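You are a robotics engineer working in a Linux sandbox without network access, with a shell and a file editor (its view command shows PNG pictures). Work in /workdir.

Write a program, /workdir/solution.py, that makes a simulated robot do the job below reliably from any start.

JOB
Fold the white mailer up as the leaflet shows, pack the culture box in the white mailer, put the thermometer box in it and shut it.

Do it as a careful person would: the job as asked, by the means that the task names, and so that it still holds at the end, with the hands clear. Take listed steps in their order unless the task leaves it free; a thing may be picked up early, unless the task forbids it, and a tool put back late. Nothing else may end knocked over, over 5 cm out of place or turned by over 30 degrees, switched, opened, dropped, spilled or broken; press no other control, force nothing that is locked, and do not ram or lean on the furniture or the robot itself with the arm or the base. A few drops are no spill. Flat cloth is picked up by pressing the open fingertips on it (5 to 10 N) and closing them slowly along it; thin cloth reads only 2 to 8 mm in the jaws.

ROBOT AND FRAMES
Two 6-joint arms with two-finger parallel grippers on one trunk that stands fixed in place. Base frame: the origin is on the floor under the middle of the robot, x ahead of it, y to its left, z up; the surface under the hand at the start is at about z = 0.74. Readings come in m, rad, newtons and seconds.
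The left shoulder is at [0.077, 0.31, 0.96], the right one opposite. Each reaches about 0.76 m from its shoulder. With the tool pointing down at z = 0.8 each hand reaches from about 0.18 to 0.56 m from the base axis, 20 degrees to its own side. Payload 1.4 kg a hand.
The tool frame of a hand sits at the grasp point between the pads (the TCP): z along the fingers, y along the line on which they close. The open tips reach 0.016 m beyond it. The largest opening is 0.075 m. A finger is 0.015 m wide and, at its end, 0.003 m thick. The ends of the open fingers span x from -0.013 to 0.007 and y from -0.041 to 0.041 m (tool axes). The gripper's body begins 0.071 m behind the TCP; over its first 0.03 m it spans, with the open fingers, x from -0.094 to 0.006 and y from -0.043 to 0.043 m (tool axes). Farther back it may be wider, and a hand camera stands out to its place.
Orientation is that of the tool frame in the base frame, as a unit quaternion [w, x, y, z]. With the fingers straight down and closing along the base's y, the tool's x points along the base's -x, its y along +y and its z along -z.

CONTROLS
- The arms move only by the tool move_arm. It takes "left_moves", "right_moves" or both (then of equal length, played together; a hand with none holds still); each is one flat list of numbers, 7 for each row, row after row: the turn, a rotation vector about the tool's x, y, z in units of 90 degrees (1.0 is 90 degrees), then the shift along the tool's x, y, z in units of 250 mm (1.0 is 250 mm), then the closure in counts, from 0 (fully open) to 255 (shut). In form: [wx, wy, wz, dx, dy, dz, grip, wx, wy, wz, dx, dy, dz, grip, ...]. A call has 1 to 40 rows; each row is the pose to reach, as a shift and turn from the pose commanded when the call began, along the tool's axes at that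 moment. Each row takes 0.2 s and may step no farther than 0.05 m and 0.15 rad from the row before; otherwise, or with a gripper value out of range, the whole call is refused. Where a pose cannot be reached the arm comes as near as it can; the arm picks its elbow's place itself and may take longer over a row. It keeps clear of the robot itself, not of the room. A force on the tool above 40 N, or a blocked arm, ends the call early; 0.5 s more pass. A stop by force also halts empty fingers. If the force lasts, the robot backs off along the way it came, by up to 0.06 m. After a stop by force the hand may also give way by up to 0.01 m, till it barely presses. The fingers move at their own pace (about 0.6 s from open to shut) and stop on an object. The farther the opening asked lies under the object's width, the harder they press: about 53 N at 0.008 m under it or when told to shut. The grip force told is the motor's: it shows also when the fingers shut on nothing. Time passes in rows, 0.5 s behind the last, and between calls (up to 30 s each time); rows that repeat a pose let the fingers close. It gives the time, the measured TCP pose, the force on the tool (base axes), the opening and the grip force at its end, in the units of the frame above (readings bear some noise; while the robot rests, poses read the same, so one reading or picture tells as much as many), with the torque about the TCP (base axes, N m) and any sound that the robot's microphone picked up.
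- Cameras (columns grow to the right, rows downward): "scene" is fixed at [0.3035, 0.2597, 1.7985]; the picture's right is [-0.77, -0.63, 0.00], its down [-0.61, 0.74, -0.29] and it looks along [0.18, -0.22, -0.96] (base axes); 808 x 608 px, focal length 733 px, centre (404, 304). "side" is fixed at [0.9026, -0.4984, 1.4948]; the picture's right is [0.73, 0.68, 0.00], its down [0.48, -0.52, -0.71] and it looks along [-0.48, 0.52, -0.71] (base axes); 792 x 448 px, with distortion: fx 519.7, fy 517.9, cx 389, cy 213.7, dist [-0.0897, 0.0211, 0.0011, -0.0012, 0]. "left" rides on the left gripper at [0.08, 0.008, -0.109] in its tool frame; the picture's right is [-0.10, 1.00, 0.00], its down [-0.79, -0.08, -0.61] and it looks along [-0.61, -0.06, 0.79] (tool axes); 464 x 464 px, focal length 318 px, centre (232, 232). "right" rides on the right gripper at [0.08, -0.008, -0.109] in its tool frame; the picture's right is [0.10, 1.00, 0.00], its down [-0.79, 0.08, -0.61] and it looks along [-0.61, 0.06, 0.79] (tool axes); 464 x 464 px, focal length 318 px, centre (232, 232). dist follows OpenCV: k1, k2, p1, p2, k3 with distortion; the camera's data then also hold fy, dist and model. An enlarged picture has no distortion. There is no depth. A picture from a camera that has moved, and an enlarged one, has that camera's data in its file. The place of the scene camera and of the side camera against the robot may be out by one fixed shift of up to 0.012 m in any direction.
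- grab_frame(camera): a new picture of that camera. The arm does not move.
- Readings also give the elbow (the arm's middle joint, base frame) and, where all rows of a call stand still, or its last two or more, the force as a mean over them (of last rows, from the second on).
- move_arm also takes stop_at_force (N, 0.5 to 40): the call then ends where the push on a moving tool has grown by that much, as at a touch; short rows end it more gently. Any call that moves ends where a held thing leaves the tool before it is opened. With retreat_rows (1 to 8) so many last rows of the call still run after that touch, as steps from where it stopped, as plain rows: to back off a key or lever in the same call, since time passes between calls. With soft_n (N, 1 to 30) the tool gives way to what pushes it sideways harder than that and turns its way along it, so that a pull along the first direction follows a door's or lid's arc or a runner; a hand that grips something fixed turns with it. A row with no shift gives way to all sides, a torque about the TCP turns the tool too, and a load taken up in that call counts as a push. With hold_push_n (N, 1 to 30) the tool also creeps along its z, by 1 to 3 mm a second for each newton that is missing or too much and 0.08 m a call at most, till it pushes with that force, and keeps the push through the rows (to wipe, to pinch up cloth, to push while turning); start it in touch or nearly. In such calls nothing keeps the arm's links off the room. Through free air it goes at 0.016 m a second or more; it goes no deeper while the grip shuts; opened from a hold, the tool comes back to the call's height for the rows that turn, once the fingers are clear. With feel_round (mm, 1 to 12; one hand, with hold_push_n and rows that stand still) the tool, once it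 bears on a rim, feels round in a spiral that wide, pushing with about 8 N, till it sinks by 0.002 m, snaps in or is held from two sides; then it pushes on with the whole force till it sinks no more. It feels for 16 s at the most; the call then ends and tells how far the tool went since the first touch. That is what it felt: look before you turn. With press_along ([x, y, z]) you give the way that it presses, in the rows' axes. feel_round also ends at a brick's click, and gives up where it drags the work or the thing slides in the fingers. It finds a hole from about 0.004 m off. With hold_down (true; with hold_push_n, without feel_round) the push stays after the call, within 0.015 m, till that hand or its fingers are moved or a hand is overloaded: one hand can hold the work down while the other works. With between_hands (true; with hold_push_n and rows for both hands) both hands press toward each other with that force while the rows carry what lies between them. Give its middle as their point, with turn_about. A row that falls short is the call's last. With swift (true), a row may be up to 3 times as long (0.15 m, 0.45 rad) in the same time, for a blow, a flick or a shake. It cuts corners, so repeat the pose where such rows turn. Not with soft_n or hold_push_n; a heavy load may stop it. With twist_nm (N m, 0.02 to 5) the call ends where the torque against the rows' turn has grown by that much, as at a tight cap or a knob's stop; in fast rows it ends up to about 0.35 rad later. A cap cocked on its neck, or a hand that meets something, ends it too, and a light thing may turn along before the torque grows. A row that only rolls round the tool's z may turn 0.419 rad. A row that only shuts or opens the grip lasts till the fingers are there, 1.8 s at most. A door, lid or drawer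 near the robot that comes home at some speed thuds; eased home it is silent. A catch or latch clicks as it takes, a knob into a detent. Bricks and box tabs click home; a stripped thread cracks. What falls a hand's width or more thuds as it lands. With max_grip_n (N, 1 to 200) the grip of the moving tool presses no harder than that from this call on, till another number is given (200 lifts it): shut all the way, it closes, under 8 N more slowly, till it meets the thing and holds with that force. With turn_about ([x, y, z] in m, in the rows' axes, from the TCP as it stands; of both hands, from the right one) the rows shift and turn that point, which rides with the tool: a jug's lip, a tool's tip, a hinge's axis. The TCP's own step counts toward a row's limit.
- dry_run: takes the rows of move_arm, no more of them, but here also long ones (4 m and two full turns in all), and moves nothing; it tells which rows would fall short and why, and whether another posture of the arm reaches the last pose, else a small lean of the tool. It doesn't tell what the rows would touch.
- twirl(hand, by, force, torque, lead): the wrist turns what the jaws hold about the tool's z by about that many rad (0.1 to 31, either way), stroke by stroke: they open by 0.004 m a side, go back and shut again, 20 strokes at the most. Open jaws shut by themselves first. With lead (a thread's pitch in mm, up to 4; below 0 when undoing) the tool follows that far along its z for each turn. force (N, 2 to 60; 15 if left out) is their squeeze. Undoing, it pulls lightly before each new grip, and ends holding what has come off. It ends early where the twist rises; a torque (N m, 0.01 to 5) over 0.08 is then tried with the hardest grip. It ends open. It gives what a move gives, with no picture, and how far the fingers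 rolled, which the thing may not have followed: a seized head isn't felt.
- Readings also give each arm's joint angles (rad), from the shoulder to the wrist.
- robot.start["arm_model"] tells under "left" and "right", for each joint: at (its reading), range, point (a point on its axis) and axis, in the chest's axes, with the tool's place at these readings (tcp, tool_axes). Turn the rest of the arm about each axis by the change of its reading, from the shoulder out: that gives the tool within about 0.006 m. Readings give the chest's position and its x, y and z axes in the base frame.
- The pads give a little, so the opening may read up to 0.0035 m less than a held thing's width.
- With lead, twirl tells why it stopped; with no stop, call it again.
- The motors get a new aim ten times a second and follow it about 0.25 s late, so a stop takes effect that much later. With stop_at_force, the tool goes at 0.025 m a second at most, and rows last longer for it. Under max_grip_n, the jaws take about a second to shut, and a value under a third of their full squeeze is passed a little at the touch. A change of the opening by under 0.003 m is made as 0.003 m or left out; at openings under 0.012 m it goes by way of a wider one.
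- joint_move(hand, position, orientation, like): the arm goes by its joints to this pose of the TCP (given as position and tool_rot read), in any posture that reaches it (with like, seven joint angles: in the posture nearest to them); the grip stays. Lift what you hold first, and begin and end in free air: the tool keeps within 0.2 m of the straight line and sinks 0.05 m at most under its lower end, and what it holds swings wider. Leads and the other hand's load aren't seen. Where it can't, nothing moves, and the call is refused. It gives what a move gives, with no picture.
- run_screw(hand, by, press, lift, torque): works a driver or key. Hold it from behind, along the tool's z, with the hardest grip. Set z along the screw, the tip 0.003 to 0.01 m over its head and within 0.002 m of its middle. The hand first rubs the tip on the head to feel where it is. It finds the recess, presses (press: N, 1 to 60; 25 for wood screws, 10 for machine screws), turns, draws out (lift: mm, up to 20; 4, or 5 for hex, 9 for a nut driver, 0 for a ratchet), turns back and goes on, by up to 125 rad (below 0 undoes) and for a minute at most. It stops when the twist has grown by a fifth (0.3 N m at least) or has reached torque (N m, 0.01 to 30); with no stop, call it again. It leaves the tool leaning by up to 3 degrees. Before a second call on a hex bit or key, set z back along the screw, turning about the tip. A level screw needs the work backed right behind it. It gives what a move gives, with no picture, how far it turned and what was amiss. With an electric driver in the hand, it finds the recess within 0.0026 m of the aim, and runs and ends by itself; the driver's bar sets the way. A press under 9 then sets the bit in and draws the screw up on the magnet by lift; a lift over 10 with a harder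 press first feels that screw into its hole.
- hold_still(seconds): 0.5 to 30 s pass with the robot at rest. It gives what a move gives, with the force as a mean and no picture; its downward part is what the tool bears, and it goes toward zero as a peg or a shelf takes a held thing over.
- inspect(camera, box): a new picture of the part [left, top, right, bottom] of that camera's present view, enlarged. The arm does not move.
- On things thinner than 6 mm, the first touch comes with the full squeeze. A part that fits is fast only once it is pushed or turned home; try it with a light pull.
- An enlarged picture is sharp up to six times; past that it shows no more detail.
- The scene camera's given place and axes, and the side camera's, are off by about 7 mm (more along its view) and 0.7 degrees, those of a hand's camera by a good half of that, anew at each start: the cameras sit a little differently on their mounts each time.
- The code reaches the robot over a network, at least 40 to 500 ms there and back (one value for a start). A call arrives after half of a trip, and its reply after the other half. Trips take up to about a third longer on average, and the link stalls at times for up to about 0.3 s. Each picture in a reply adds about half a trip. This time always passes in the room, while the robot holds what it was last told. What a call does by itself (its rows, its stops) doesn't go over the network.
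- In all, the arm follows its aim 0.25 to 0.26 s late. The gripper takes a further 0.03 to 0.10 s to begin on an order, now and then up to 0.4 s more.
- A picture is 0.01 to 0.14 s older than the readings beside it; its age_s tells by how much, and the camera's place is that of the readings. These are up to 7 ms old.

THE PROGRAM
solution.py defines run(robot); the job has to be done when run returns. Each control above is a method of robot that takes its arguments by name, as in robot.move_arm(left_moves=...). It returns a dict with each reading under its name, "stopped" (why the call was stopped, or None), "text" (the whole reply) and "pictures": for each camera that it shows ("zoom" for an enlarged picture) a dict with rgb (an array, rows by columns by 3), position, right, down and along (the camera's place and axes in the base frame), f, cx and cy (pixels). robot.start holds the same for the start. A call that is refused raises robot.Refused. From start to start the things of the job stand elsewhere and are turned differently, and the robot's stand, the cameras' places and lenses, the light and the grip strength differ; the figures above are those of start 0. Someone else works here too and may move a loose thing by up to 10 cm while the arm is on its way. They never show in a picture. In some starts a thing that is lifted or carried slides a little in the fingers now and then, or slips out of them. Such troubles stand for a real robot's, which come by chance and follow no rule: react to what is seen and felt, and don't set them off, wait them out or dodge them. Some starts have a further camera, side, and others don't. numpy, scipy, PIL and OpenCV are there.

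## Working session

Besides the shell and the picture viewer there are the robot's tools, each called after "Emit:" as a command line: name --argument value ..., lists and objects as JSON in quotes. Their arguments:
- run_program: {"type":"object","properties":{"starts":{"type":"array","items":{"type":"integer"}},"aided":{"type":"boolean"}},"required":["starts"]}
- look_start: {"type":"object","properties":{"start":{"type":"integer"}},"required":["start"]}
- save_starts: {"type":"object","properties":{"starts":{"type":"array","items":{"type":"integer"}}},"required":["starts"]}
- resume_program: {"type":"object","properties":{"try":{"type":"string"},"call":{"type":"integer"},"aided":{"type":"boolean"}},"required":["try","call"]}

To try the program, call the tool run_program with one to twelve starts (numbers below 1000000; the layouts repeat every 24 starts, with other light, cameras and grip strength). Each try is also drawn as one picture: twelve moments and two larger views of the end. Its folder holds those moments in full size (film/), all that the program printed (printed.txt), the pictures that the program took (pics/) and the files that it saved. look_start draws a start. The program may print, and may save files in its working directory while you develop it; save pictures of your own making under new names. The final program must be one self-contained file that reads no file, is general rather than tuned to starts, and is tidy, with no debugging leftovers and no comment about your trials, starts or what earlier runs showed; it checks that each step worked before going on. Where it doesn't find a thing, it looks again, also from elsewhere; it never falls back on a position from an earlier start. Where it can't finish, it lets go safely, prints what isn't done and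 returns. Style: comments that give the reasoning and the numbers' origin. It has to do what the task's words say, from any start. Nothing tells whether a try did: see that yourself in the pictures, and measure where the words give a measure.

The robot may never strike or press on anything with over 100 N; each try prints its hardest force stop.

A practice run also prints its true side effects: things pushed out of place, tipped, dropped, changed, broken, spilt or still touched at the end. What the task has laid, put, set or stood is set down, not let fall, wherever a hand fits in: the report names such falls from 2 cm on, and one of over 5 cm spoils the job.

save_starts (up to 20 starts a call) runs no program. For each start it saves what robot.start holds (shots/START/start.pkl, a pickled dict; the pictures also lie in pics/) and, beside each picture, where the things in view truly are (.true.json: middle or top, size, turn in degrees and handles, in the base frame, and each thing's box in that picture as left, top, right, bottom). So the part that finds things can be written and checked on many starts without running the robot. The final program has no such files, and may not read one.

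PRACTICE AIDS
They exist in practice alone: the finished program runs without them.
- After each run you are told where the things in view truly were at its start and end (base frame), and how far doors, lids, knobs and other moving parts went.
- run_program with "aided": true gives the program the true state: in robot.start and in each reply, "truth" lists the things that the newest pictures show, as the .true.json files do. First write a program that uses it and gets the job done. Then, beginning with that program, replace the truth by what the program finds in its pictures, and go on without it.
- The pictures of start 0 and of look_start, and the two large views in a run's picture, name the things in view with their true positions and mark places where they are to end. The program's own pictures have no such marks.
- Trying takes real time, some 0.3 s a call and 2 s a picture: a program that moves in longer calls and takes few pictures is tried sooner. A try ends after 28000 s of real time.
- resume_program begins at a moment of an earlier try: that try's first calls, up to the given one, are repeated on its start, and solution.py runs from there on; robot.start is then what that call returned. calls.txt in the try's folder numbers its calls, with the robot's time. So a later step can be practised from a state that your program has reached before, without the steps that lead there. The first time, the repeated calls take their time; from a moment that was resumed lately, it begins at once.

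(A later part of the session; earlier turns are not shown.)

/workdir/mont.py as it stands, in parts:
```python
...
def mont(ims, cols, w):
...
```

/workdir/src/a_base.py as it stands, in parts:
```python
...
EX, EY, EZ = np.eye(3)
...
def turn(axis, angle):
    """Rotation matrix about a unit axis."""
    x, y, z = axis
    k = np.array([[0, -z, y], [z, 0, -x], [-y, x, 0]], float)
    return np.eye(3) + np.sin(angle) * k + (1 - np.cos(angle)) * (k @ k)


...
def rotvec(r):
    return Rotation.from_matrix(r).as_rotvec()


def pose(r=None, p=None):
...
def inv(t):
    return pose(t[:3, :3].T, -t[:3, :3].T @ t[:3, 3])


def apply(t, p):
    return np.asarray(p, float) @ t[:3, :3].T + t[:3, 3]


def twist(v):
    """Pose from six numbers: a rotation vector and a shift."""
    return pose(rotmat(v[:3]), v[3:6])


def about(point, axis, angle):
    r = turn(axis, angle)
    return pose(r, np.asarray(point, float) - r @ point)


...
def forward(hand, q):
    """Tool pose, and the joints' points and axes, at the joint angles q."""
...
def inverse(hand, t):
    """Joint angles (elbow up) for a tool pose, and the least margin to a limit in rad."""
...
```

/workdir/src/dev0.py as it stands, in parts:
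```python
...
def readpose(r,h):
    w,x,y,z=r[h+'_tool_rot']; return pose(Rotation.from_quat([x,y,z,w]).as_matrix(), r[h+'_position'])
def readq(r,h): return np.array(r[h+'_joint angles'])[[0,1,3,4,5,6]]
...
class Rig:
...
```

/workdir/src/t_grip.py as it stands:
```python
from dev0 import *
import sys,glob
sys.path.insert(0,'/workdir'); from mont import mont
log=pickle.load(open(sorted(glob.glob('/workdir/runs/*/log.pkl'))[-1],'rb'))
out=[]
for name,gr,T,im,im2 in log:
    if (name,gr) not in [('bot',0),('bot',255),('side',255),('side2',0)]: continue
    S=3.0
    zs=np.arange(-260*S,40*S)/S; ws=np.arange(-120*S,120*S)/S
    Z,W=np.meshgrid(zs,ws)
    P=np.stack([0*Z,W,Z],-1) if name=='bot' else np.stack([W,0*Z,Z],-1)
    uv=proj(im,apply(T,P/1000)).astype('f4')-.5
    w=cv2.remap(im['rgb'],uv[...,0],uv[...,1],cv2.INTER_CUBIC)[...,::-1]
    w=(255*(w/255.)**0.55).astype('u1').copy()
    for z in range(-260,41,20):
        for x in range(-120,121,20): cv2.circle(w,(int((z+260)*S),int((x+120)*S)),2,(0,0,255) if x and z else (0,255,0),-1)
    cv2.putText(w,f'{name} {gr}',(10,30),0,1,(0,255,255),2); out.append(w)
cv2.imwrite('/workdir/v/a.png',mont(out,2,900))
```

```bash
cd /workdir/src; python3 t_grip.py; cat > t_fr.py <<'E'
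from dev0 import *
np.set_printoptions(precision=1,suppress=True,linewidth=200)
data=pickle.load(open('/workdir/runs/008_start0/data.pkl','rb'))
for h,T,q0,r1,r2,r3,im,fol in data[:10]+data[24:30]:
    qc=inverse(h,T)[0]
    print(h[0],np.sign(qc-q0).astype(int),(readq(r1,h)-qc)*1000,(readq(r2,h)-qc)*1000,(readq(r3,h)-qc)*1000,(readpose(r3,h)[:3,3]-T[:3,3])*1000)
for h,T,q0,r1,r2,r3,im,fol in data[:4]:
    for qa,T2,ra,rb in fol:
        qc=inverse(h,T2)[0]; print((qa-qc)*1000,(readq(rb,h)-qc)*1000, np.array(rb[h+'_mean force']))
E
python3 t_fr.py
```

```text
l [ 1  1  1 -1  1 -1] [  8.5 -13.1 -24.8  39.9 -19.2  26.1] [  8.5 -13.1 -22.8  27.9 -12.2  18.1] [  8.5 -13.1 -22.8  27.9 -12.2  18.1] [-0.6 -6.8  7.8]
l [-1 -1  1  1 -1  1] [  9.1  29.2  -6.9 -28.8  22.5 -39.8] [  9.1  29.2  -8.9 -17.8  20.5 -11.8] [  9.1  29.2  -8.9 -17.8  20.5 -11.8] [ 3.2 -2.  -7.9]
l [ 1  1 -1  1  1 -1] [ -7.  -25.1  21.3 -32.  -19.8  41.1] [ -7.  -25.1  21.3 -25.  -18.8  13.1] [ -7.  -25.1  21.3 -25.  -18.8  13.1] [ 0.5 -0.6  3.2]
l [-1  1  1 -1 -1  1] [  7.6 -23.   -7.6  52.   40.5 -22.2] [  7.6 -23.   -5.6  20.   17.5  -9.2] [  7.6 -23.   -5.6  20.   17.5  -9.2] [1.2 0.3 8.9]
l [ 1 -1 -1  1  1  1] [ -9.3  33.6  21.8 -31.3 -26.2 -40.6] [ -9.3  33.6  21.8 -28.3 -15.2 -11.6] [ -9.3  33.6  21.8 -28.3 -15.2 -11.6] [ -4.1   2.9 -14.9]
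l [ 1  1 -1 -1  1 -1] [ -5.8 -30.4  21.3  26.5 -22.6  35.5] [ -5.8 -28.4  17.3  26.5 -17.6  15.5] [ -5.8 -28.4  17.3  26.5 -17.6  15.5] [-4.8  6.1  5.8]
l [-1 -1  1 -1 -1  1] [  9.3  34.8 -17.6  38.6  32.5 -34.1] [  9.3  34.8 -17.6  26.6  15.5 -13.1] [  9.3  34.8 -17.6  26.6  15.5 -13.1] [ -3.1   0.8 -12.1]
l [ 1 -1  1 -1  1 -1] [ -5.9  38.3 -26.   36.7 -31.1  28.7] [ -5.9  38.3 -26.   34.7 -15.1  10.7] [ -5.9  38.3 -26.   34.7 -15.1  10.7] [ -1.6   1.4 -11.5]
l [-1 -1  1  1 -1  1] [  5.3  34.1 -21.5 -31.2  28.4 -31. ] [  3.3  34.1 -19.5 -31.2  16.4 -14. ] [  3.3  34.1 -19.5 -31.2  16.4 -14. ] [10.6 -3.3 -3.3]
l [ 1  1 -1  1 -1  1] [ -0.4 -25.6  25.6 -39.4  20.  -24.6] [  0.6 -25.6  22.6 -22.4  20.   -5.6] [  0.6 -25.6  22.6 -22.4  20.   -5.6] [2.4 1.8 3.6]
r [ 1 -1  1 -1  1 -1] [ -1.4  24.1 -10.4  33.3 -20.9  17.2] [ -1.4  24.1 -10.4  19.3 -11.9  17.2] [ -1.4  24.1 -10.4  19.3 -11.9  17.2] [-3.1 -0.6 -6.8]
r [-1  1 -1  1 -1  1] [  7.2 -21.8  16.3 -32.2  26.9 -35.1] [  7.2 -19.8  16.3 -21.2  16.9 -14.1] [  7.2 -19.8  16.3 -21.2  16.9 -14.1] [0.5 0.6 2.7]
r [-1 -1 -1  1  1 -1] [  8.4  34.6  17.1 -27.9 -18.5  45.3] [  8.4  32.6  17.1 -25.9 -15.5  15.3] [  8.4  32.6  17.1 -25.9 -15.5  15.3] [ -4.    5.2 -18.4]
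r [-1 -1  1 -1 -1  1] [  4.6  25.  -16.   38.6  18.1 -40.7] [  4.6  25.  -16.   24.6  14.1 -14.7] [  4.6  25.  -16.   24.6  14.1 -14.7] [-1.8 -2.1 -6. ]
r [ 1  1 -1  1  1 -1] [ -6.3 -23.1  27.4 -52.9 -21.3  39.1] [ -6.3 -23.1  27.4 -31.9 -14.3  14.1] [ -6.3 -23.1  27.4 -29.9 -14.3  14.1] [0.4 1.3 3.8]
r [-1 -1  1 -1  1  1] [  6.1  31.4 -20.5  35.  -21.5 -37.2] [  6.1  31.4 -20.5  33.  -16.5 -16.2] [  6.1  29.4 -13.5  22.  -16.5 -16.2] [ -4.6   4.  -11.5]
[ -6.6  -9.5 -45.8  41.  -20.    3.7] [ -1.6 -10.5 -17.8  25.  -13.    3.7] [ 0.2 -0.   1.2]
[ -1.2 -17.3   2.   12.1 -12.8   4. ] [ -1.2 -17.3   2.   12.1 -12.8   4. ] [-0.5  0.9  0.9]
[ 47.2   0.4 -27.5  44.1  12.5  49.9] [  8.2   1.4 -13.5  23.1  10.5  12.9] [ 1.  -1.   0.6]
[  1.   36.3 -15.  -17.4  18.2 -19.7] [  2.   29.3 -13.  -15.4  16.2 -12.7] [ 1.9 -1.1 -0.9]
[ -3.1  36.4 -29.2  -5.4  14.8 -17.7] [ -1.1  29.4 -19.2  -5.4  14.8 -12.7] [ 2.2 -1.2 -0.4]
[ 29.2   7.3  32.3 -40.   23.4  16.8] [  8.2  10.3  15.3 -21.   18.4   9.8] [-1.4  0.5 -1.1]
[  2.8 -33.8  38.3 -32.6 -18.3  22.9] [ -0.2 -24.8  26.3 -27.6 -18.3  13.9] [-3.1  1.9 -1. ]
[  5.3  15.5   6.4 -47.6 -18.   19.4] [  3.3  11.5   8.4 -24.6 -18.   12.4] [ 0.  -0.  -0.7]
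[ 45.6 -62.9  97.  -35.6 -15.7  54.8] [  5.6 -27.9  27.  -25.6 -13.7  11.8] [-3.8  1.9 -1.2]
[  1.6 -37.4  10.1  20.9  17.6 -15.6] [  3.6 -25.4   8.1  18.9  17.6  -8.6] [-1.   0.7  0.9]
[ -9.6   8.8   6.8  -9.2  17.7 -22.7] [-6.6  8.8  6.8 -9.2 17.7 -9.7] [ 0.1  0.3 -0.3]
[ 15.3   5.  -49.7  43.1  17.5  13.7] [  8.3   3.  -15.7  26.1  17.5  12.7] [ 1.2 -0.9  0.5]
```

View /workdir/v/a.png

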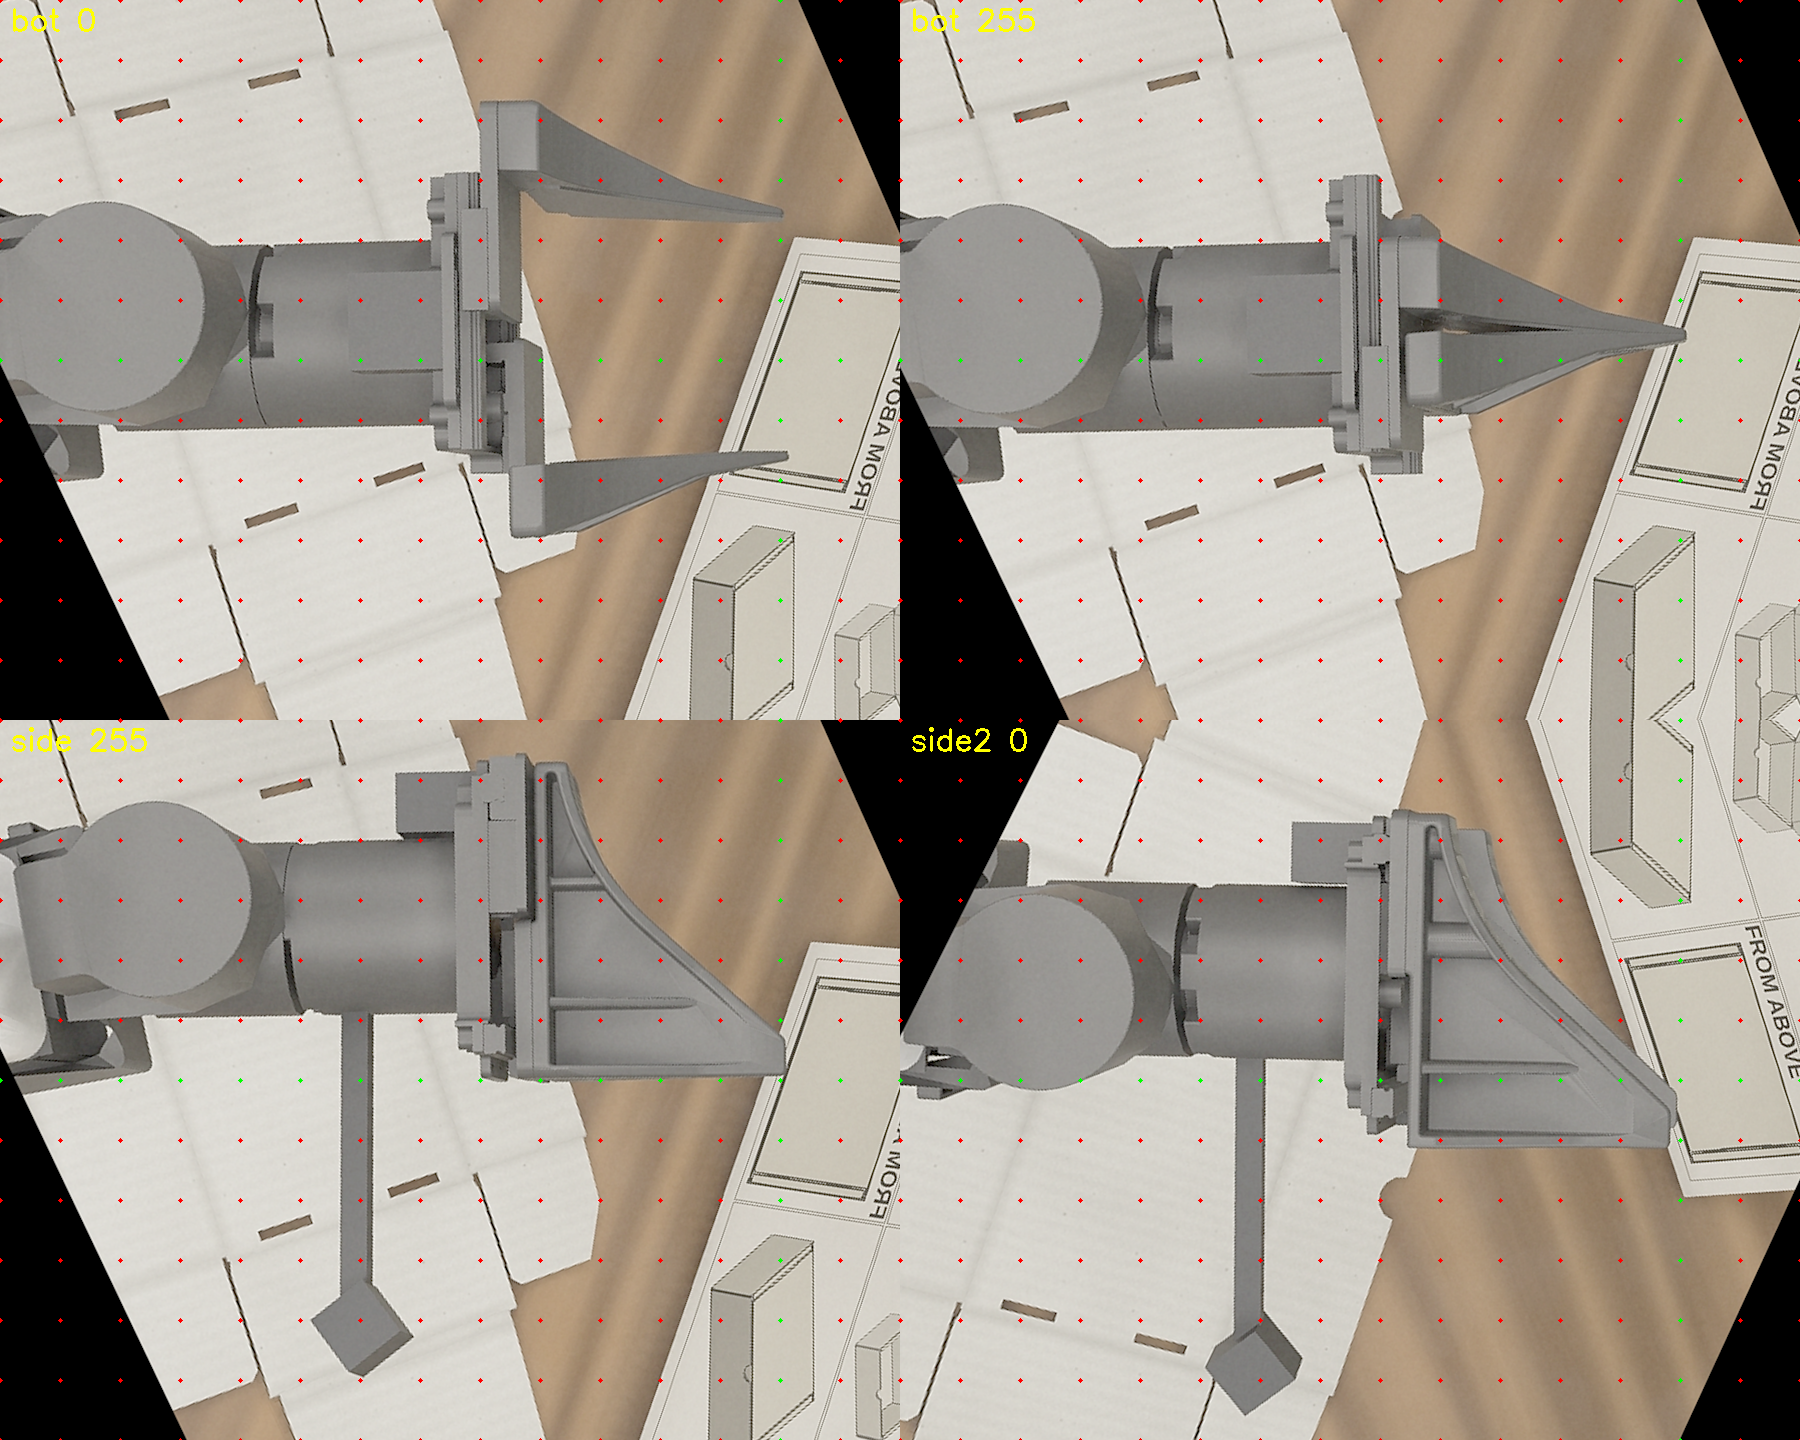

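```bash
cd /workdir
python3 - <<'E'
import numpy as np
pts=np.array([(227.5, 51.5), (224.25, 54.0), (224.0, 65.25), (157.75, 67.25), (156.75, 72.0), (151.75, 71.25), (99.0, 70.75), (94.0, 69.25), (93.0, 70.25), (90.5, 70.75), (90.75, 72.75), (143.75, 73.5), (147.25, 77.25), (147.0, 114.75), (122.0, 128.5), (90.25, 130.25), (90.25, 132.0), (89.0, 133.25), (82.0, 133.5), (82.25, 135.5), (90.5, 136.75), (99.5, 141.0), (108.25, 148.0), (118.0, 159.0), (131.75, 180.5), (135.0, 186.5), (134.5, 226.75), (81.0, 245.75), (81.25, 251.75), (80.0, 252.25), (80.0, 253.25), (75.5, 253.25), (75.25, 287.25), (73.5, 295.25), (68.5, 302.5), (61.5, 307.0), (53.0, 308.75), (-78.75, 307.25), (-86.75, 305.5), (-94.25, 300.25), (-98.5, 293.75), (-100.25, 285.0), (-99.75, 251.25), (-104.25, 250.75), (-105.5, 249.5), (-105.25, 243.5), (-158.5, 223.5), (-158.25, 182.75), (-149.5, 168.25), (-139.75, 154.75), (-130.25, 144.75), (-121.25, 138.0), (-112.5, 134.0), (-104.5, 133.25), (-103.75, 132.75), (-103.75, 131.0), (-111.0, 130.75), (-112.25, 127.5), (-143.75, 125.0), (-168.75, 111.0), (-168.5, 73.0), (-164.5, 69.25), (-111.25, 70.0), (-111.0, 67.5), (-113.75, 67.25), (-114.25, 66.25), (-119.25, 67.75), (-177.75, 67.25), (-178.25, 62.75), (-245.5, 58.75), (-245.5, 47.5), (-248.5, 45.25), (-248.25, 25.25), (-245.25, 23.0), (-245.0, -17.75), (-248.0, -20.0), (-247.75, -39.75), (-244.75, -42.0), (-244.5, -53.25), (-177.25, -55.0), (-176.5, -59.5), (-118.75, -58.75), (-112.75, -56.75), (-110.25, -57.25), (-110.0, -60.5), (-163.0, -61.25), (-167.0, -65.25), (-166.5, -103.25), (-141.75, -116.5), (-109.75, -118.0), (-109.25, -120.0), (-20.5, -119.0), (-19.25, -118.5), (-18.0, -113.25), (-13.75, -109.0), (-9.0, -107.75), (-6.0, -108.0), (-2.0, -109.75), (1.5, -113.25), (3.0, -118.5), (92.0, -117.0), (93.0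, -114.75), (124.25, -112.5), (149.0, -98.25), (148.75, -60.5), (144.75, -56.75), (92.0, -57.5), (92.0, -54.5), (95.0, -53.75), (100.75, -55.5), (158.5, -54.25), (158.75, -50.0), (168.5, -50.0), (225.25, -46.25), (225.25, -35.0), (228.25, -32.75), (228.0, -13.0), (225.0, -10.75), (224.5, 29.75), (227.5, 32.0)])
a=np.radians(-0.78); R=np.array([[np.cos(a),-np.sin(a)],[np.sin(a),np.cos(a)]])
q=(pts-[-9.9,6.1])@R.T
print(' '.join(f'({x:.1f},{y:.1f})' for x,y in q))
E
```

```text
(238.0,42.2) (234.8,44.7) (234.7,56.0) (168.5,58.9) (167.5,63.6) (162.5,62.9) (109.8,63.2) (104.8,61.7) (103.8,62.7) (101.3,63.3) (101.5,65.3) (154.6,65.3) (158.1,69.0) (158.4,106.5) (133.6,120.6) (101.8,122.8) (101.9,124.5) (100.6,125.8) (93.6,126.1) (93.9,128.1) (102.2,129.3) (111.2,133.4) (120.1,140.3) (130.0,151.1) (144.0,172.5) (147.3,178.4) (147.4,218.7) (94.2,238.4) (94.5,244.4) (93.2,244.9) (93.3,245.9) (88.8,246.0) (89.0,280.0) (87.3,288.0) (82.4,295.3) (75.5,299.9) (67.0,301.8) (-64.7,302.1) (-72.8,300.4) (-80.3,295.3) (-84.7,288.8) (-86.5,280.1) (-86.5,246.4) (-91.0,245.9) (-92.3,244.7) (-92.1,238.7) (-145.6,219.4) (-145.9,178.7) (-137.4,164.0) (-127.8,150.4) (-118.5,140.3) (-109.5,133.4) (-100.8,129.3) (-92.9,128.4) (-92.1,127.9) (-92.1,126.2) (-99.4,126.0) (-100.7,122.8) (-132.2,120.7) (-157.4,107.1) (-157.7,69.1) (-153.7,65.2) (-100.5,65.3) (-100.3,62.8) (-103.0,62.6) (-103.5,61.6) (-108.5,63.1) (-167.0,63.4) (-167.6,58.9) (-234.9,55.9) (-235.0,44.6) (-238.0,42.4) (-238.1,22.4) (-235.1,20.1) (-235.4,-20.6) (-238.4,-22.9) (-238.5,-42.6) (-235.5,-44.9) (-235.4,-56.2) (-168.2,-58.8) (-167.5,-63.3) (-109.7,-63.4) (-103.7,-61.4) (-101.2,-62.0) (-101.0,-65.2) (-154.0,-65.3) (-158.1,-69.2) (-158.1,-107.2) (-133.5,-120.8) (-101.5,-122.7) (-101.1,-124.7) (-12.3,-124.9) (-11.0,-124.5) (-9.7,-119.2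) (-5.4,-115.0) (-0.6,-113.9) (2.3,-114.1) (6.3,-115.9) (9.8,-119.5) (11.2,-124.8) (100.2,-124.5) (101.2,-122.2) (132.5,-120.4) (157.5,-106.5) (157.7,-68.8) (153.8,-64.9) (101.0,-65.0) (101.1,-62.0) (104.1,-61.3) (109.8,-63.1) (167.6,-62.6) (167.9,-58.4) (177.6,-58.5) (234.4,-55.5) (234.6,-44.3) (237.6,-42.1) (237.6,-22.3) (234.6,-20.0) (234.7,20.5) (237.7,22.7)
```

```bash
cd /workdir; cat > src/b_model.py <<'E'
from a_base import *


# -------------------------------------------------------------- the mailer
# Mailer frame: origin in the middle of the floor panel's underside, x along the
# floor, y towards the lid. The outline (mm) was traced from a rectified picture
# of the blank. Each panel is a stiff plate; its crease lies at half thickness.
BOARD = 0.003
FRONT_Y, SIDE_X, WALL = 0.0615, 0.1033, 0.063


def both_halves(half):
    """A polygon that is symmetric about x = 0, from its half at x > 0."""
    return half + [(-x, y) for x, y in reversed(half)]


def make_panels():
    """name: (parent, point on the crease, crease axis, outline), all in the flat blank."""
    notch = [(11.1, -124.7), (9.8, -119.4), (5.9, -115.4), (1.5, -114.0)]
    table = {
        "floor": (None, (0, 0), EX, both_halves([(103.3, -61.5), (103.3, 61.5)])),
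        "front": ("floor", (0, -61.5), -EX, both_halves(notch[::-1] + [(101, -124.7), (101, -61.5)])),
        "back": ("floor", (0, 61.5), EX, both_halves([(101, 61.5), (101, 125.5)])),
        "lid": ("back", (0, 124.5), EX, both_halves([(93, 124.5), (93, 245.5)])),
        "tuck": ("lid", (0, 244.1), EX, both_halves(
            [(87.6, 244.1), (87.7, 280), (86, 288.4), (81.3, 295.3), (74.2, 300.1), (66, 302)])),
    }
    ear = [(100, 65.1), (154, 65.1), (157.9, 69), (157.9, 106.8), (133, 120.6), (100, 122.6)]
    tab = [(234.9, 20.3), (238, 22.5), (238, 42.3), (234.9, 44.6), (234.9, 55.9), (173, 58.7)]
    wing = [(92.2, 128.2), (101.5, 129.3), (110.3, 133.4), (119.3, 140.3), (128.9, 150.7),
            (146.6, 178.5), (146.5, 219), (92.2, 238.6)]
    outer = [(103.3, 61.5), (109.7, 63.2), (167.5, 63.2)]
    for s in (1, -1):
        for name, parent, x, outline in [
                ("outer", "floor", 103.3, outer + [(x, -y) for x, y in outer[::-1]]),
                ("top", ("outer", s), 166.3, [(166.3, 58.7), (173, 58.7), (173, -58.7), (166.3, -58.7)]),
                ("inner", ("top", s), 173.0, tab + [(x, -y) for x, y in tab[::-1]]),
                ("front ear", "front", 100.0, [(x, -y) for x, y in ear]),
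                ("back ear", "back", 100.0, ear),
                ("wing", "lid", 92.2, wing)]:
            table[name, s] = (parent, (s * x, 0), -s * EY, [(s * x, y) for x, y in outline])
    panels = {}
    for name, (parent, point, axis, outline) in table.items():
        outline = np.array(outline, float) / 1000
        after = np.roll(outline, -1, 0)
        if np.sum(outline[:, 0] * after[:, 1] - outline[:, 1] * after[:, 0]) < 0:
            outline = outline[::-1]
        panels[name] = (parent, np.array([point[0] / 1000, point[1] / 1000, BOARD / 2]), axis, outline)
    return panels


PANELS = make_panels()
CREASES = [name for name in PANELS if name != "floor"]
SLOTS = [np.array([(x - 2.3, y + 13), (x + 2.3, y + 13), (x + 2.3, y - 13), (x - 2.3, y - 13)]) / 1000
         for x in (-97.2, 97.2) for y in (-32.5, 32.5)]


def panel_poses(base, angles):
    """For each panel, the pose that takes points of the flat blank to their places."""
    poses = {"floor": base}
    for name in CREASES:
        parent, point, axis, _ = PANELS[name]
        a = angles.get(name, 0.0)
        poses[name] = poses[parent] @ about(point, axis, a) if a else poses[parent]
    return poses


def inside(outline, pts):
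    """Which of the points (..., 2) lie inside a polygon."""
    x, y = pts[..., 0], pts[..., 1]
    result = np.zeros(x.shape, bool)
    for (x0, y0), (x1, y1) in zip(outline, np.roll(outline, -1, 0)):
        if y0 != y1:
            result ^= ((y0 > y) != (y1 > y)) & (x < x0 + (y - y0) * (x1 - x0) / (y1 - y0))
    return result


def along_outline(outline, step):
    """Evenly spread points on a polygon, with the outward normals."""
    pts, normals = [], []
    for a, b in zip(outline, np.roll(outline, -1, 0)):
        length = np.linalg.norm(b - a)
        if length < 0.004:
            continue
        n = max(1, int(round(length / step)))
        pts += [a + (b - a) * (i + 0.5) / n for i in range(n)]
        normals += [np.array([b[1] - a[1], a[0] - b[0]]) / length] * n
    return np.array(pts), np.array(normals)


def blank_outline(step):
    """Points and outward normals on the rim of the flat blank's upper face, slots included."""
    found = [along_outline(p[3], step) for p in PANELS.values()] + [along_outline(s, step) for s in SLOTS]
    pts, normals = (np.concatenate(c) for c in zip(*found))
    free = np.ones(len(pts), bool)
    for p in PANELS.values():
        free &= ~inside(p[3], pts + 0.0035 * normals)
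    for s in SLOTS:
        free |= inside(s, pts + 0.0035 * normals)
    pts, normals = pts[free], normals[free]
    return np.c_[pts, np.full(len(pts), BOARD)], np.c_[normals, np.zeros(len(pts))]


# --------------------------------------------------------------- the hands
TIP_Z = 0.016


def box_corners(xs, ys, zs):
    return np.array([(x, y, z) for x in xs for y in ys for z in zs], float)


def hand_parts(opening):
    """Convex pieces of a hand (tool frame), measured in pictures of it from three sides."""
    h = 500 * opening
    parts = []
    for s in (1, -1):
        # A finger is a wedge: (x from, x to, z, thickness) in mm.
        cuts = [(-6, 6.5, 16, 3), (-26, 6.5, -7, 7.5), (-66, 7, -42, 18), (-97, 7, -64, 24), (-97, 7, -73, 24)]
        for pair in zip(cuts, cuts[1:]):
            parts.append(np.concatenate([box_corners((a, b), (s * h, s * (h + t)), (z,)) for a, b, z, t in pair]))
    parts.append(box_corners((-98, 8), (-max(49, h + 24), max(49, h + 24)), (-96, -71)))
    parts.append(box_corners((-92, -12), (-32, 32), (-150, -96)))
    parts.append(box_corners((-78, -10), (-38, 38), (-215, -150)))
    parts.append(box_corners((-14, 80), (-14, 14), (-128, -114)))
    parts.append(box_corners((72, 108), (-22, 22), (-140, -104)))
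    return [p / 1000 for p in parts]
E
cat > src/c_see.py <<'E'
from b_model import *


# ---------------------------------------------------------------- pictures
class Picture:
    """One picture with its pinhole camera; pose has the axes right, down, along."""

    def __init__(self, data):
        self.rgb = np.ascontiguousarray(data["rgb"])
        self.f, self.centre = data["f"], np.array([data["cx"], data["cy"]]) - 0.5
        if data.get("dist") is not None:
            had = np.array([[self.f, 0, self.centre[0]], [0, data.get("fy", self.f), self.centre[1]], [0, 0, 1]])
            wanted = had.copy()
            wanted[1, 1] = self.f
            self.rgb = cv2.undistort(self.rgb, had, np.asarray(data["dist"], float), None, wanted)
        u, _, vt = np.linalg.svd(np.stack([data["right"], data["down"], data["along"]], 1))
        self.told = pose(u @ vt, data["position"])
        self.pose = self.told
        self.hidden = np.zeros(self.rgb.shape[:2], np.uint8)
        # The wood is brown and the board white: the blue channel parts them best.
        self.blue = cv2.GaussianBlur(self.rgb[..., 2].astype(np.float32), (0, 0), 0.7)

    def project(self, pts, at=None):
        p = apply(inv(self.pose if at is None else at), pts)
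        return self.centre + self.f * p[..., :2] / np.maximum(p[..., 2:], 0.01)

    def on_plane(self, uv, z):
        uv = np.asarray(uv, float)
        rays = np.concatenate([(uv - self.centre) / self.f, np.ones(uv.shape[:-1] + (1,))], -1) @ self.pose[:3, :3].T
        return self.pose[:3, 3] + rays * (z - self.pose[2, 3]) / np.minimum(rays[..., 2:], -1e-3)

    def hide(self, parts, margin):
        """Mark the pixels that these convex pieces cover, and a margin in pixels round them."""
        for part in parts:
            depth = apply(inv(self.pose), part)[:, 2]
            if depth.max() > 0.02:
                hull = cv2.convexHull(np.clip(self.project(part), -9999, 9999).astype(np.int32))
                cv2.fillConvexPoly(self.hidden, hull, 1)
                cv2.polylines(self.hidden, [hull], True, 1, 2 * margin + 1)

    def usable(self, uv):
        h, w = self.hidden.shape
        x, y = np.round(uv[..., 0]).astype(int), np.round(uv[..., 1]).astype(int)
        within = (x > 1) & (y > 1) & (x < w - 2) & (y < h - 2)
        return within & (self.hidden[np.clip(y, 0, h - 1), np.clip(x, 0, w - 1)] == 0)


def sample(image, uv):
    uv = uv.astype(np.float32)
    return cv2.remap(image, uv[..., 0], uv[..., 1], cv2.INTER_LINEAR, borderMode=cv2.BORDER_REPLICATE)


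def picture_normals(pic, pts, normals, tangents):
    """Pixels of rim points, and the rim's outward normals in the picture."""
    uv = pic.project(pts)
    t = pic.project(pts + 1e-3 * tangents) - uv
    n = np.stack([t[:, 1], -t[:, 0]], 1) / np.maximum(np.linalg.norm(t, axis=1), 1e-9)[:, None]
    flip = np.sum(n * (pic.project(pts + 1e-3 * normals) - uv), 1) < 0
    n[flip] *= -1
    return uv, n


def seek_rim(pic, uv, n, reach):
    """Along each normal, the nearest strong step from white board to something darker."""
    steps = np.arange(-reach - 2, reach + 2.01, 0.5 if reach < 8 else 1.0)
    k = 2 if reach < 8 else 1
    line = uv[:, None] + steps[None, :, None] * n[:, None]
    v = sample(pic.blue, line)
    drop = (v[:, :-2 * k] - v[:, 2 * k:]) * pic.usable(line)[:, k:-k]
    strength = drop / (v[:, :-2 * k] + 25)
    score = np.minimum(strength, 0.25) * (1 - 0.5 * (steps[k:-k] / (reach + 2)) ** 2)
    score[:, 1:-1] *= (drop[:, 1:-1] >= drop[:, :-2]) & (drop[:, 1:-1] >= drop[:, 2:])
    i = np.argmax(score[:, 1:-1], 1) + 1
    rows = np.arange(len(uv))
    a, b, c = drop[rows, i - 1], drop[rows, i], drop[rows, i + 1]
    fine = np.clip(0.5 * (a - c) / np.minimum(a - 2 * b + c, -1e-6), -0.5, 0.5)
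    offset = steps[k:-k][i] + fine * (steps[1] - steps[0])
    return uv + offset[:, None] * n, (score[rows, i] > 0.06) & pic.usable(uv)


def solve(residuals, x, prior, scale, rounds=4):
    """Gauss-Newton with Cauchy weights; prior(x) gives further residuals in sigmas.

    Returns the solution and the information matrix of the data alone.
    """
    x = np.array(x, float)
    for _ in range(rounds):
        r, p = residuals(x), prior(x)
        nudged = [x + 1e-5 * e for e in np.eye(len(x))]
        j = np.stack([residuals(y) - r for y in nudged], 1) / 1e-5
        jp = np.stack([prior(y) - p for y in nudged], 1) / 1e-5
        w = 1 / (1 + (r / scale) ** 2) / scale ** 2
        information = j.T @ (w[:, None] * j)
        x -= np.linalg.solve(information + jp.T @ jp, j.T @ (w * r) + jp.T @ p)
    return x, information


RIM, RIM_OUT = blank_outline(0.004)


def place_camera(pic, base, reaches=(40, 40, 25, 15, 8, 4, 3, 3)):
    """Move a picture's camera till the flat blank at base fits what it shows.

    Returns the information matrix of the camera's pose (a twist in its own frame)
    and the share of the rim in view that was found within a pixel.
    """
    pts, out = apply(base, RIM), RIM_OUT @ base[:3, :3].T
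    start = pic.pose
    x = np.zeros(6)
    sigma = np.array([0.06] * 3 + [0.015] * 3)
    for reach in reaches:
        uv, n = picture_normals(pic, pts, out, np.cross(EZ, out))
        seen, ok = seek_rim(pic, uv, n, reach)
        if ok.sum() < 20:
            return np.zeros((6, 6)), 0.0
        x, information = solve(lambda v: np.sum((pic.project(pts[ok], start @ twist(v)) - seen[ok]) * n[ok], 1),
                               x, lambda v: v / sigma, max(0.6, reach / 5), 3)
        pic.pose = start @ twist(x)
    miss = np.abs(np.sum((pic.project(pts) - seen) * n, 1))
    return information, np.sum(ok & (miss < 1)) / max(1, pic.usable(uv).sum())
E
cat > src/t_cal.py <<'E'
from dev0 import *
from c_see import *
import sys; sys.path.insert(0,'/workdir'); from mont import mont
np.set_printoptions(precision=1,suppress=True,linewidth=200)
data=pickle.load(open('/workdir/runs/008_start0/data.pkl','rb'))
base=pose(turn(EZ,np.radians(46)),[0.52,-0.041,0.74])
out=[];res=[]
for h,T,q0,r1,r2,r3,im,fol in data:
    pic=Picture(im); Tr=readpose(r3,h)
    mount=inv(Tr)@pic.told
    pic.hide([apply(Tr,p) for p in hand_parts(r3[h+'_gripper_width'])[:9]],8)
    info,share=place_camera(pic,base)
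    d=inv(Tr)@pic.pose@inv(mount)
    sd=np.sqrt(np.diag(np.linalg.inv(info+np.eye(6))))
    print(h[0],round(share,2),np.degrees(rotvec(d[:3,:3])),d[:3,3]*1000,'sd',np.degrees(sd[:3]).max().round(2),(sd[3:].max()*1000).round(2),end=' | ' if len(res)%2==0 else '\n')
    res.append((h,readq(r3,h),Tr,pic.pose,info,share,mount,np.sign(inverse(h,T)[0]-q0)))
    w=pic.rgb[...,::-1].copy(); w[pic.hidden>0,2]+=50
    for u in pic.project(apply(base,RIM)): cv2.circle(w,(int(u[0]+.5),int(u[1]+.5)),1,(0,0,255),-1)
    out.append(w)
print(mount.round(4).tolist())
pickle.dump(res,open('/workdir/v/cal.pkl','wb'))
cv2.imwrite('/workdir/v/a.png',mont(out[:6],3,464))
E
cd src; python3 t_cal.py
```

```text
l 0.98 [-1.3 -2.3  0.8] [-2.   0.2 -7. ] sd 0.07 0.46 | l 0.3 [-1.1  7.3  0.3] [ -3.5 -19.2  -8.5] sd 0.1 0.58
l 0.98 [ 0.8 -3.7  1.3] [ 1.4 -7.4 -1.1] sd 0.04 0.26 | l 0.96 [ 1.  -3.5  3.1] [ 2.  -7.  -0.5] sd 0.07 0.38
l 0.98 [4.6 0.7 1.1] [11.3 -6.9 -1.7] sd 0.18 0.88 | l 0.99 [-0.2 -2.5  0.4] [-0.5 -4.6 -3.1] sd 0.08 0.5
l 0.99 [ 2.8 -1.5  3.9] [ 7.9 -9.8 -3.5] sd 0.08 0.51 | l 0.97 [ 0.2 -2.8  1.8] [-4.8 -6.2 -3.7] sd 0.08 0.4
l 0.97 [ 2.  -2.8  2.7] [  1.2 -10.6  -7.6] sd 0.05 0.37 | l 0.96 [ 2.9 -2.1  2.5] [  5.6 -10.5  -2.8] sd 0.07 0.31
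l 0.96 [ 0.7 -2.9  1.8] [-2.9 -8.5 -2.7] sd 0.1 0.56 | l 0.97 [-0.6 -3.   1.2] [-3.1 -6.9 -2.8] sd 0.13 0.61
l 1.0 [ 0.3 -2.5  1.8] [-1.4 -6.5 -1.7] sd 0.18 0.85 | l 0.96 [ 2.4 -2.5  0.8] [  3.  -14.2  -2.7] sd 0.05 0.22
l 0.96 [ 1.9 -2.8  2.2] [  2.1 -11.   -4.4] sd 0.05 0.31 | l 0.99 [3.9 0.5 1.6] [13.1 -6.9 -7.1] sd 0.17 1.23
l 0.99 [ 3.5 -1.3  2.8] [  9.9 -10.5  -5.7] sd 0.04 0.29 | l 0.96 [ 1.9 -2.4  0.8] [ 0.5 -9.9 -7.3] sd 0.05 0.35
l 0.99 [-1.2 -2.7  2.4] [-5.  -2.8 -6.3] sd 0.15 1.03 | l 0.98 [ 0.4 -3.3  0.3] [-3.5 -7.7 -1. ] sd 0.09 0.51
l 0.98 [-0.6 -2.9  3.1] [ 0.5 -4.4 -1.6] sd 0.08 0.51 | l 0.99 [ 1.8 -2.6  1.8] [ 2.4 -7.  -5.1] sd 0.06 0.28
l 0.99 [ 0.2 -3.   3.4] [-1.3 -7.4 -2.7] sd 0.11 0.71 | l 0.98 [ 3.2 -1.3  1. ] [ 6.  -8.6 -7.3] sd 0.1 0.66
r 0.98 [-0.4  0.5  0.5] [10.2  0.  -3.5] sd 0.03 0.18 | r 0.98 [-0.4 -0.5  0.4] [ 7.8 -1.2 -2.4] sd 0.06 0.33
r 1.0 [-0.6  0.4  0.5] [ 7.1  2.5 -2.3] sd 0.04 0.24 | r 0.99 [-0.5 -0.3  0.3] [ 8.5 -1.4 -3.4] sd 0.03 0.22
r 0.98 [-0.4 -0.2  0.8] [ 8.2 -2.4 -3.1] sd 0.07 0.48 | r 0.99 [-1.1  0.2  0.3] [ 8.2 -2.1 -4.6] sd 0.17 0.86
r 0.97 [-0.1 -0.7  0.5] [ 8.2 -3.  -0.6] sd 0.24 1.41 | r 1.0 [-0.5 -0.2  0.3] [ 7.1 -3.3 -1. ] sd 0.12 0.83
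r 0.99 [-0.5  0.7  0.5] [ 8.8  1.9 -3. ] sd 0.03 0.18 | r 0.94 [-0.2  0.1  0.3] [ 9.4 -2.2 -1.2] sd 0.03 0.14
r 0.99 [-0.3  1.1  0.6] [ 9.4  0.4 -2.3] sd 0.11 0.52 | r 0.97 [-0.6 -0.3  0.3] [ 5.2 -3.7 -1.7] sd 0.06 0.37
r 0.93 [-0.2 -0.3  0.7] [ 8.1 -1.  -2.6] sd 0.04 0.23 | r 0.98 [-0.7 -0.1  0.6] [ 8.2 -1.1 -2.7] sd 0.05 0.3
r 0.98 [-0.6 -0.5  0.6] [ 7.2 -0.5 -2.5] sd 0.05 0.27 | r 0.98 [-1.  -0.1  1.2] [ 6.4 -1.9 -2.1] sd 0.06 0.31
r 0.99 [-0.3  0.2  0.4] [ 8.6  0.8 -3.7] sd 0.03 0.22 | r 0.99 [-0.   0.5  0.3] [10.   0.  -1.3] sd 0.13 0.64
r 0.98 [-0.5  0.1  0.3] [ 7.1 -3.9 -2.2] sd 0.23 1.42 | r 1.0 [-1.1  0.9  0.3] [10.1  3.4 -1. ] sd 0.18 0.95
r 0.99 [-0.1  0.1  0.2] [ 8.8 -1.7 -1.4] sd 0.09 0.43 | r 0.96 [-0.5 -0.1  0.7] [ 6.7 -2.3  0.4] sd 0.08 0.41
r 1.0 [-0.4  0.2  1.2] [ 7.6 -0.3  0. ] sd 0.05 0.34 | r 0.99 [-0.2  0.   1. ] [ 9.8 -1.8 -2.7] sd 0.05 0.28
[[0.0993, -0.7869, -0.6091, 0.0789], [0.9951, 0.0772, 0.0625, -0.0083], [-0.0022, -0.6123, 0.7906, -0.1093], [0.0, 0.0, 0.0, 1.0]]
```

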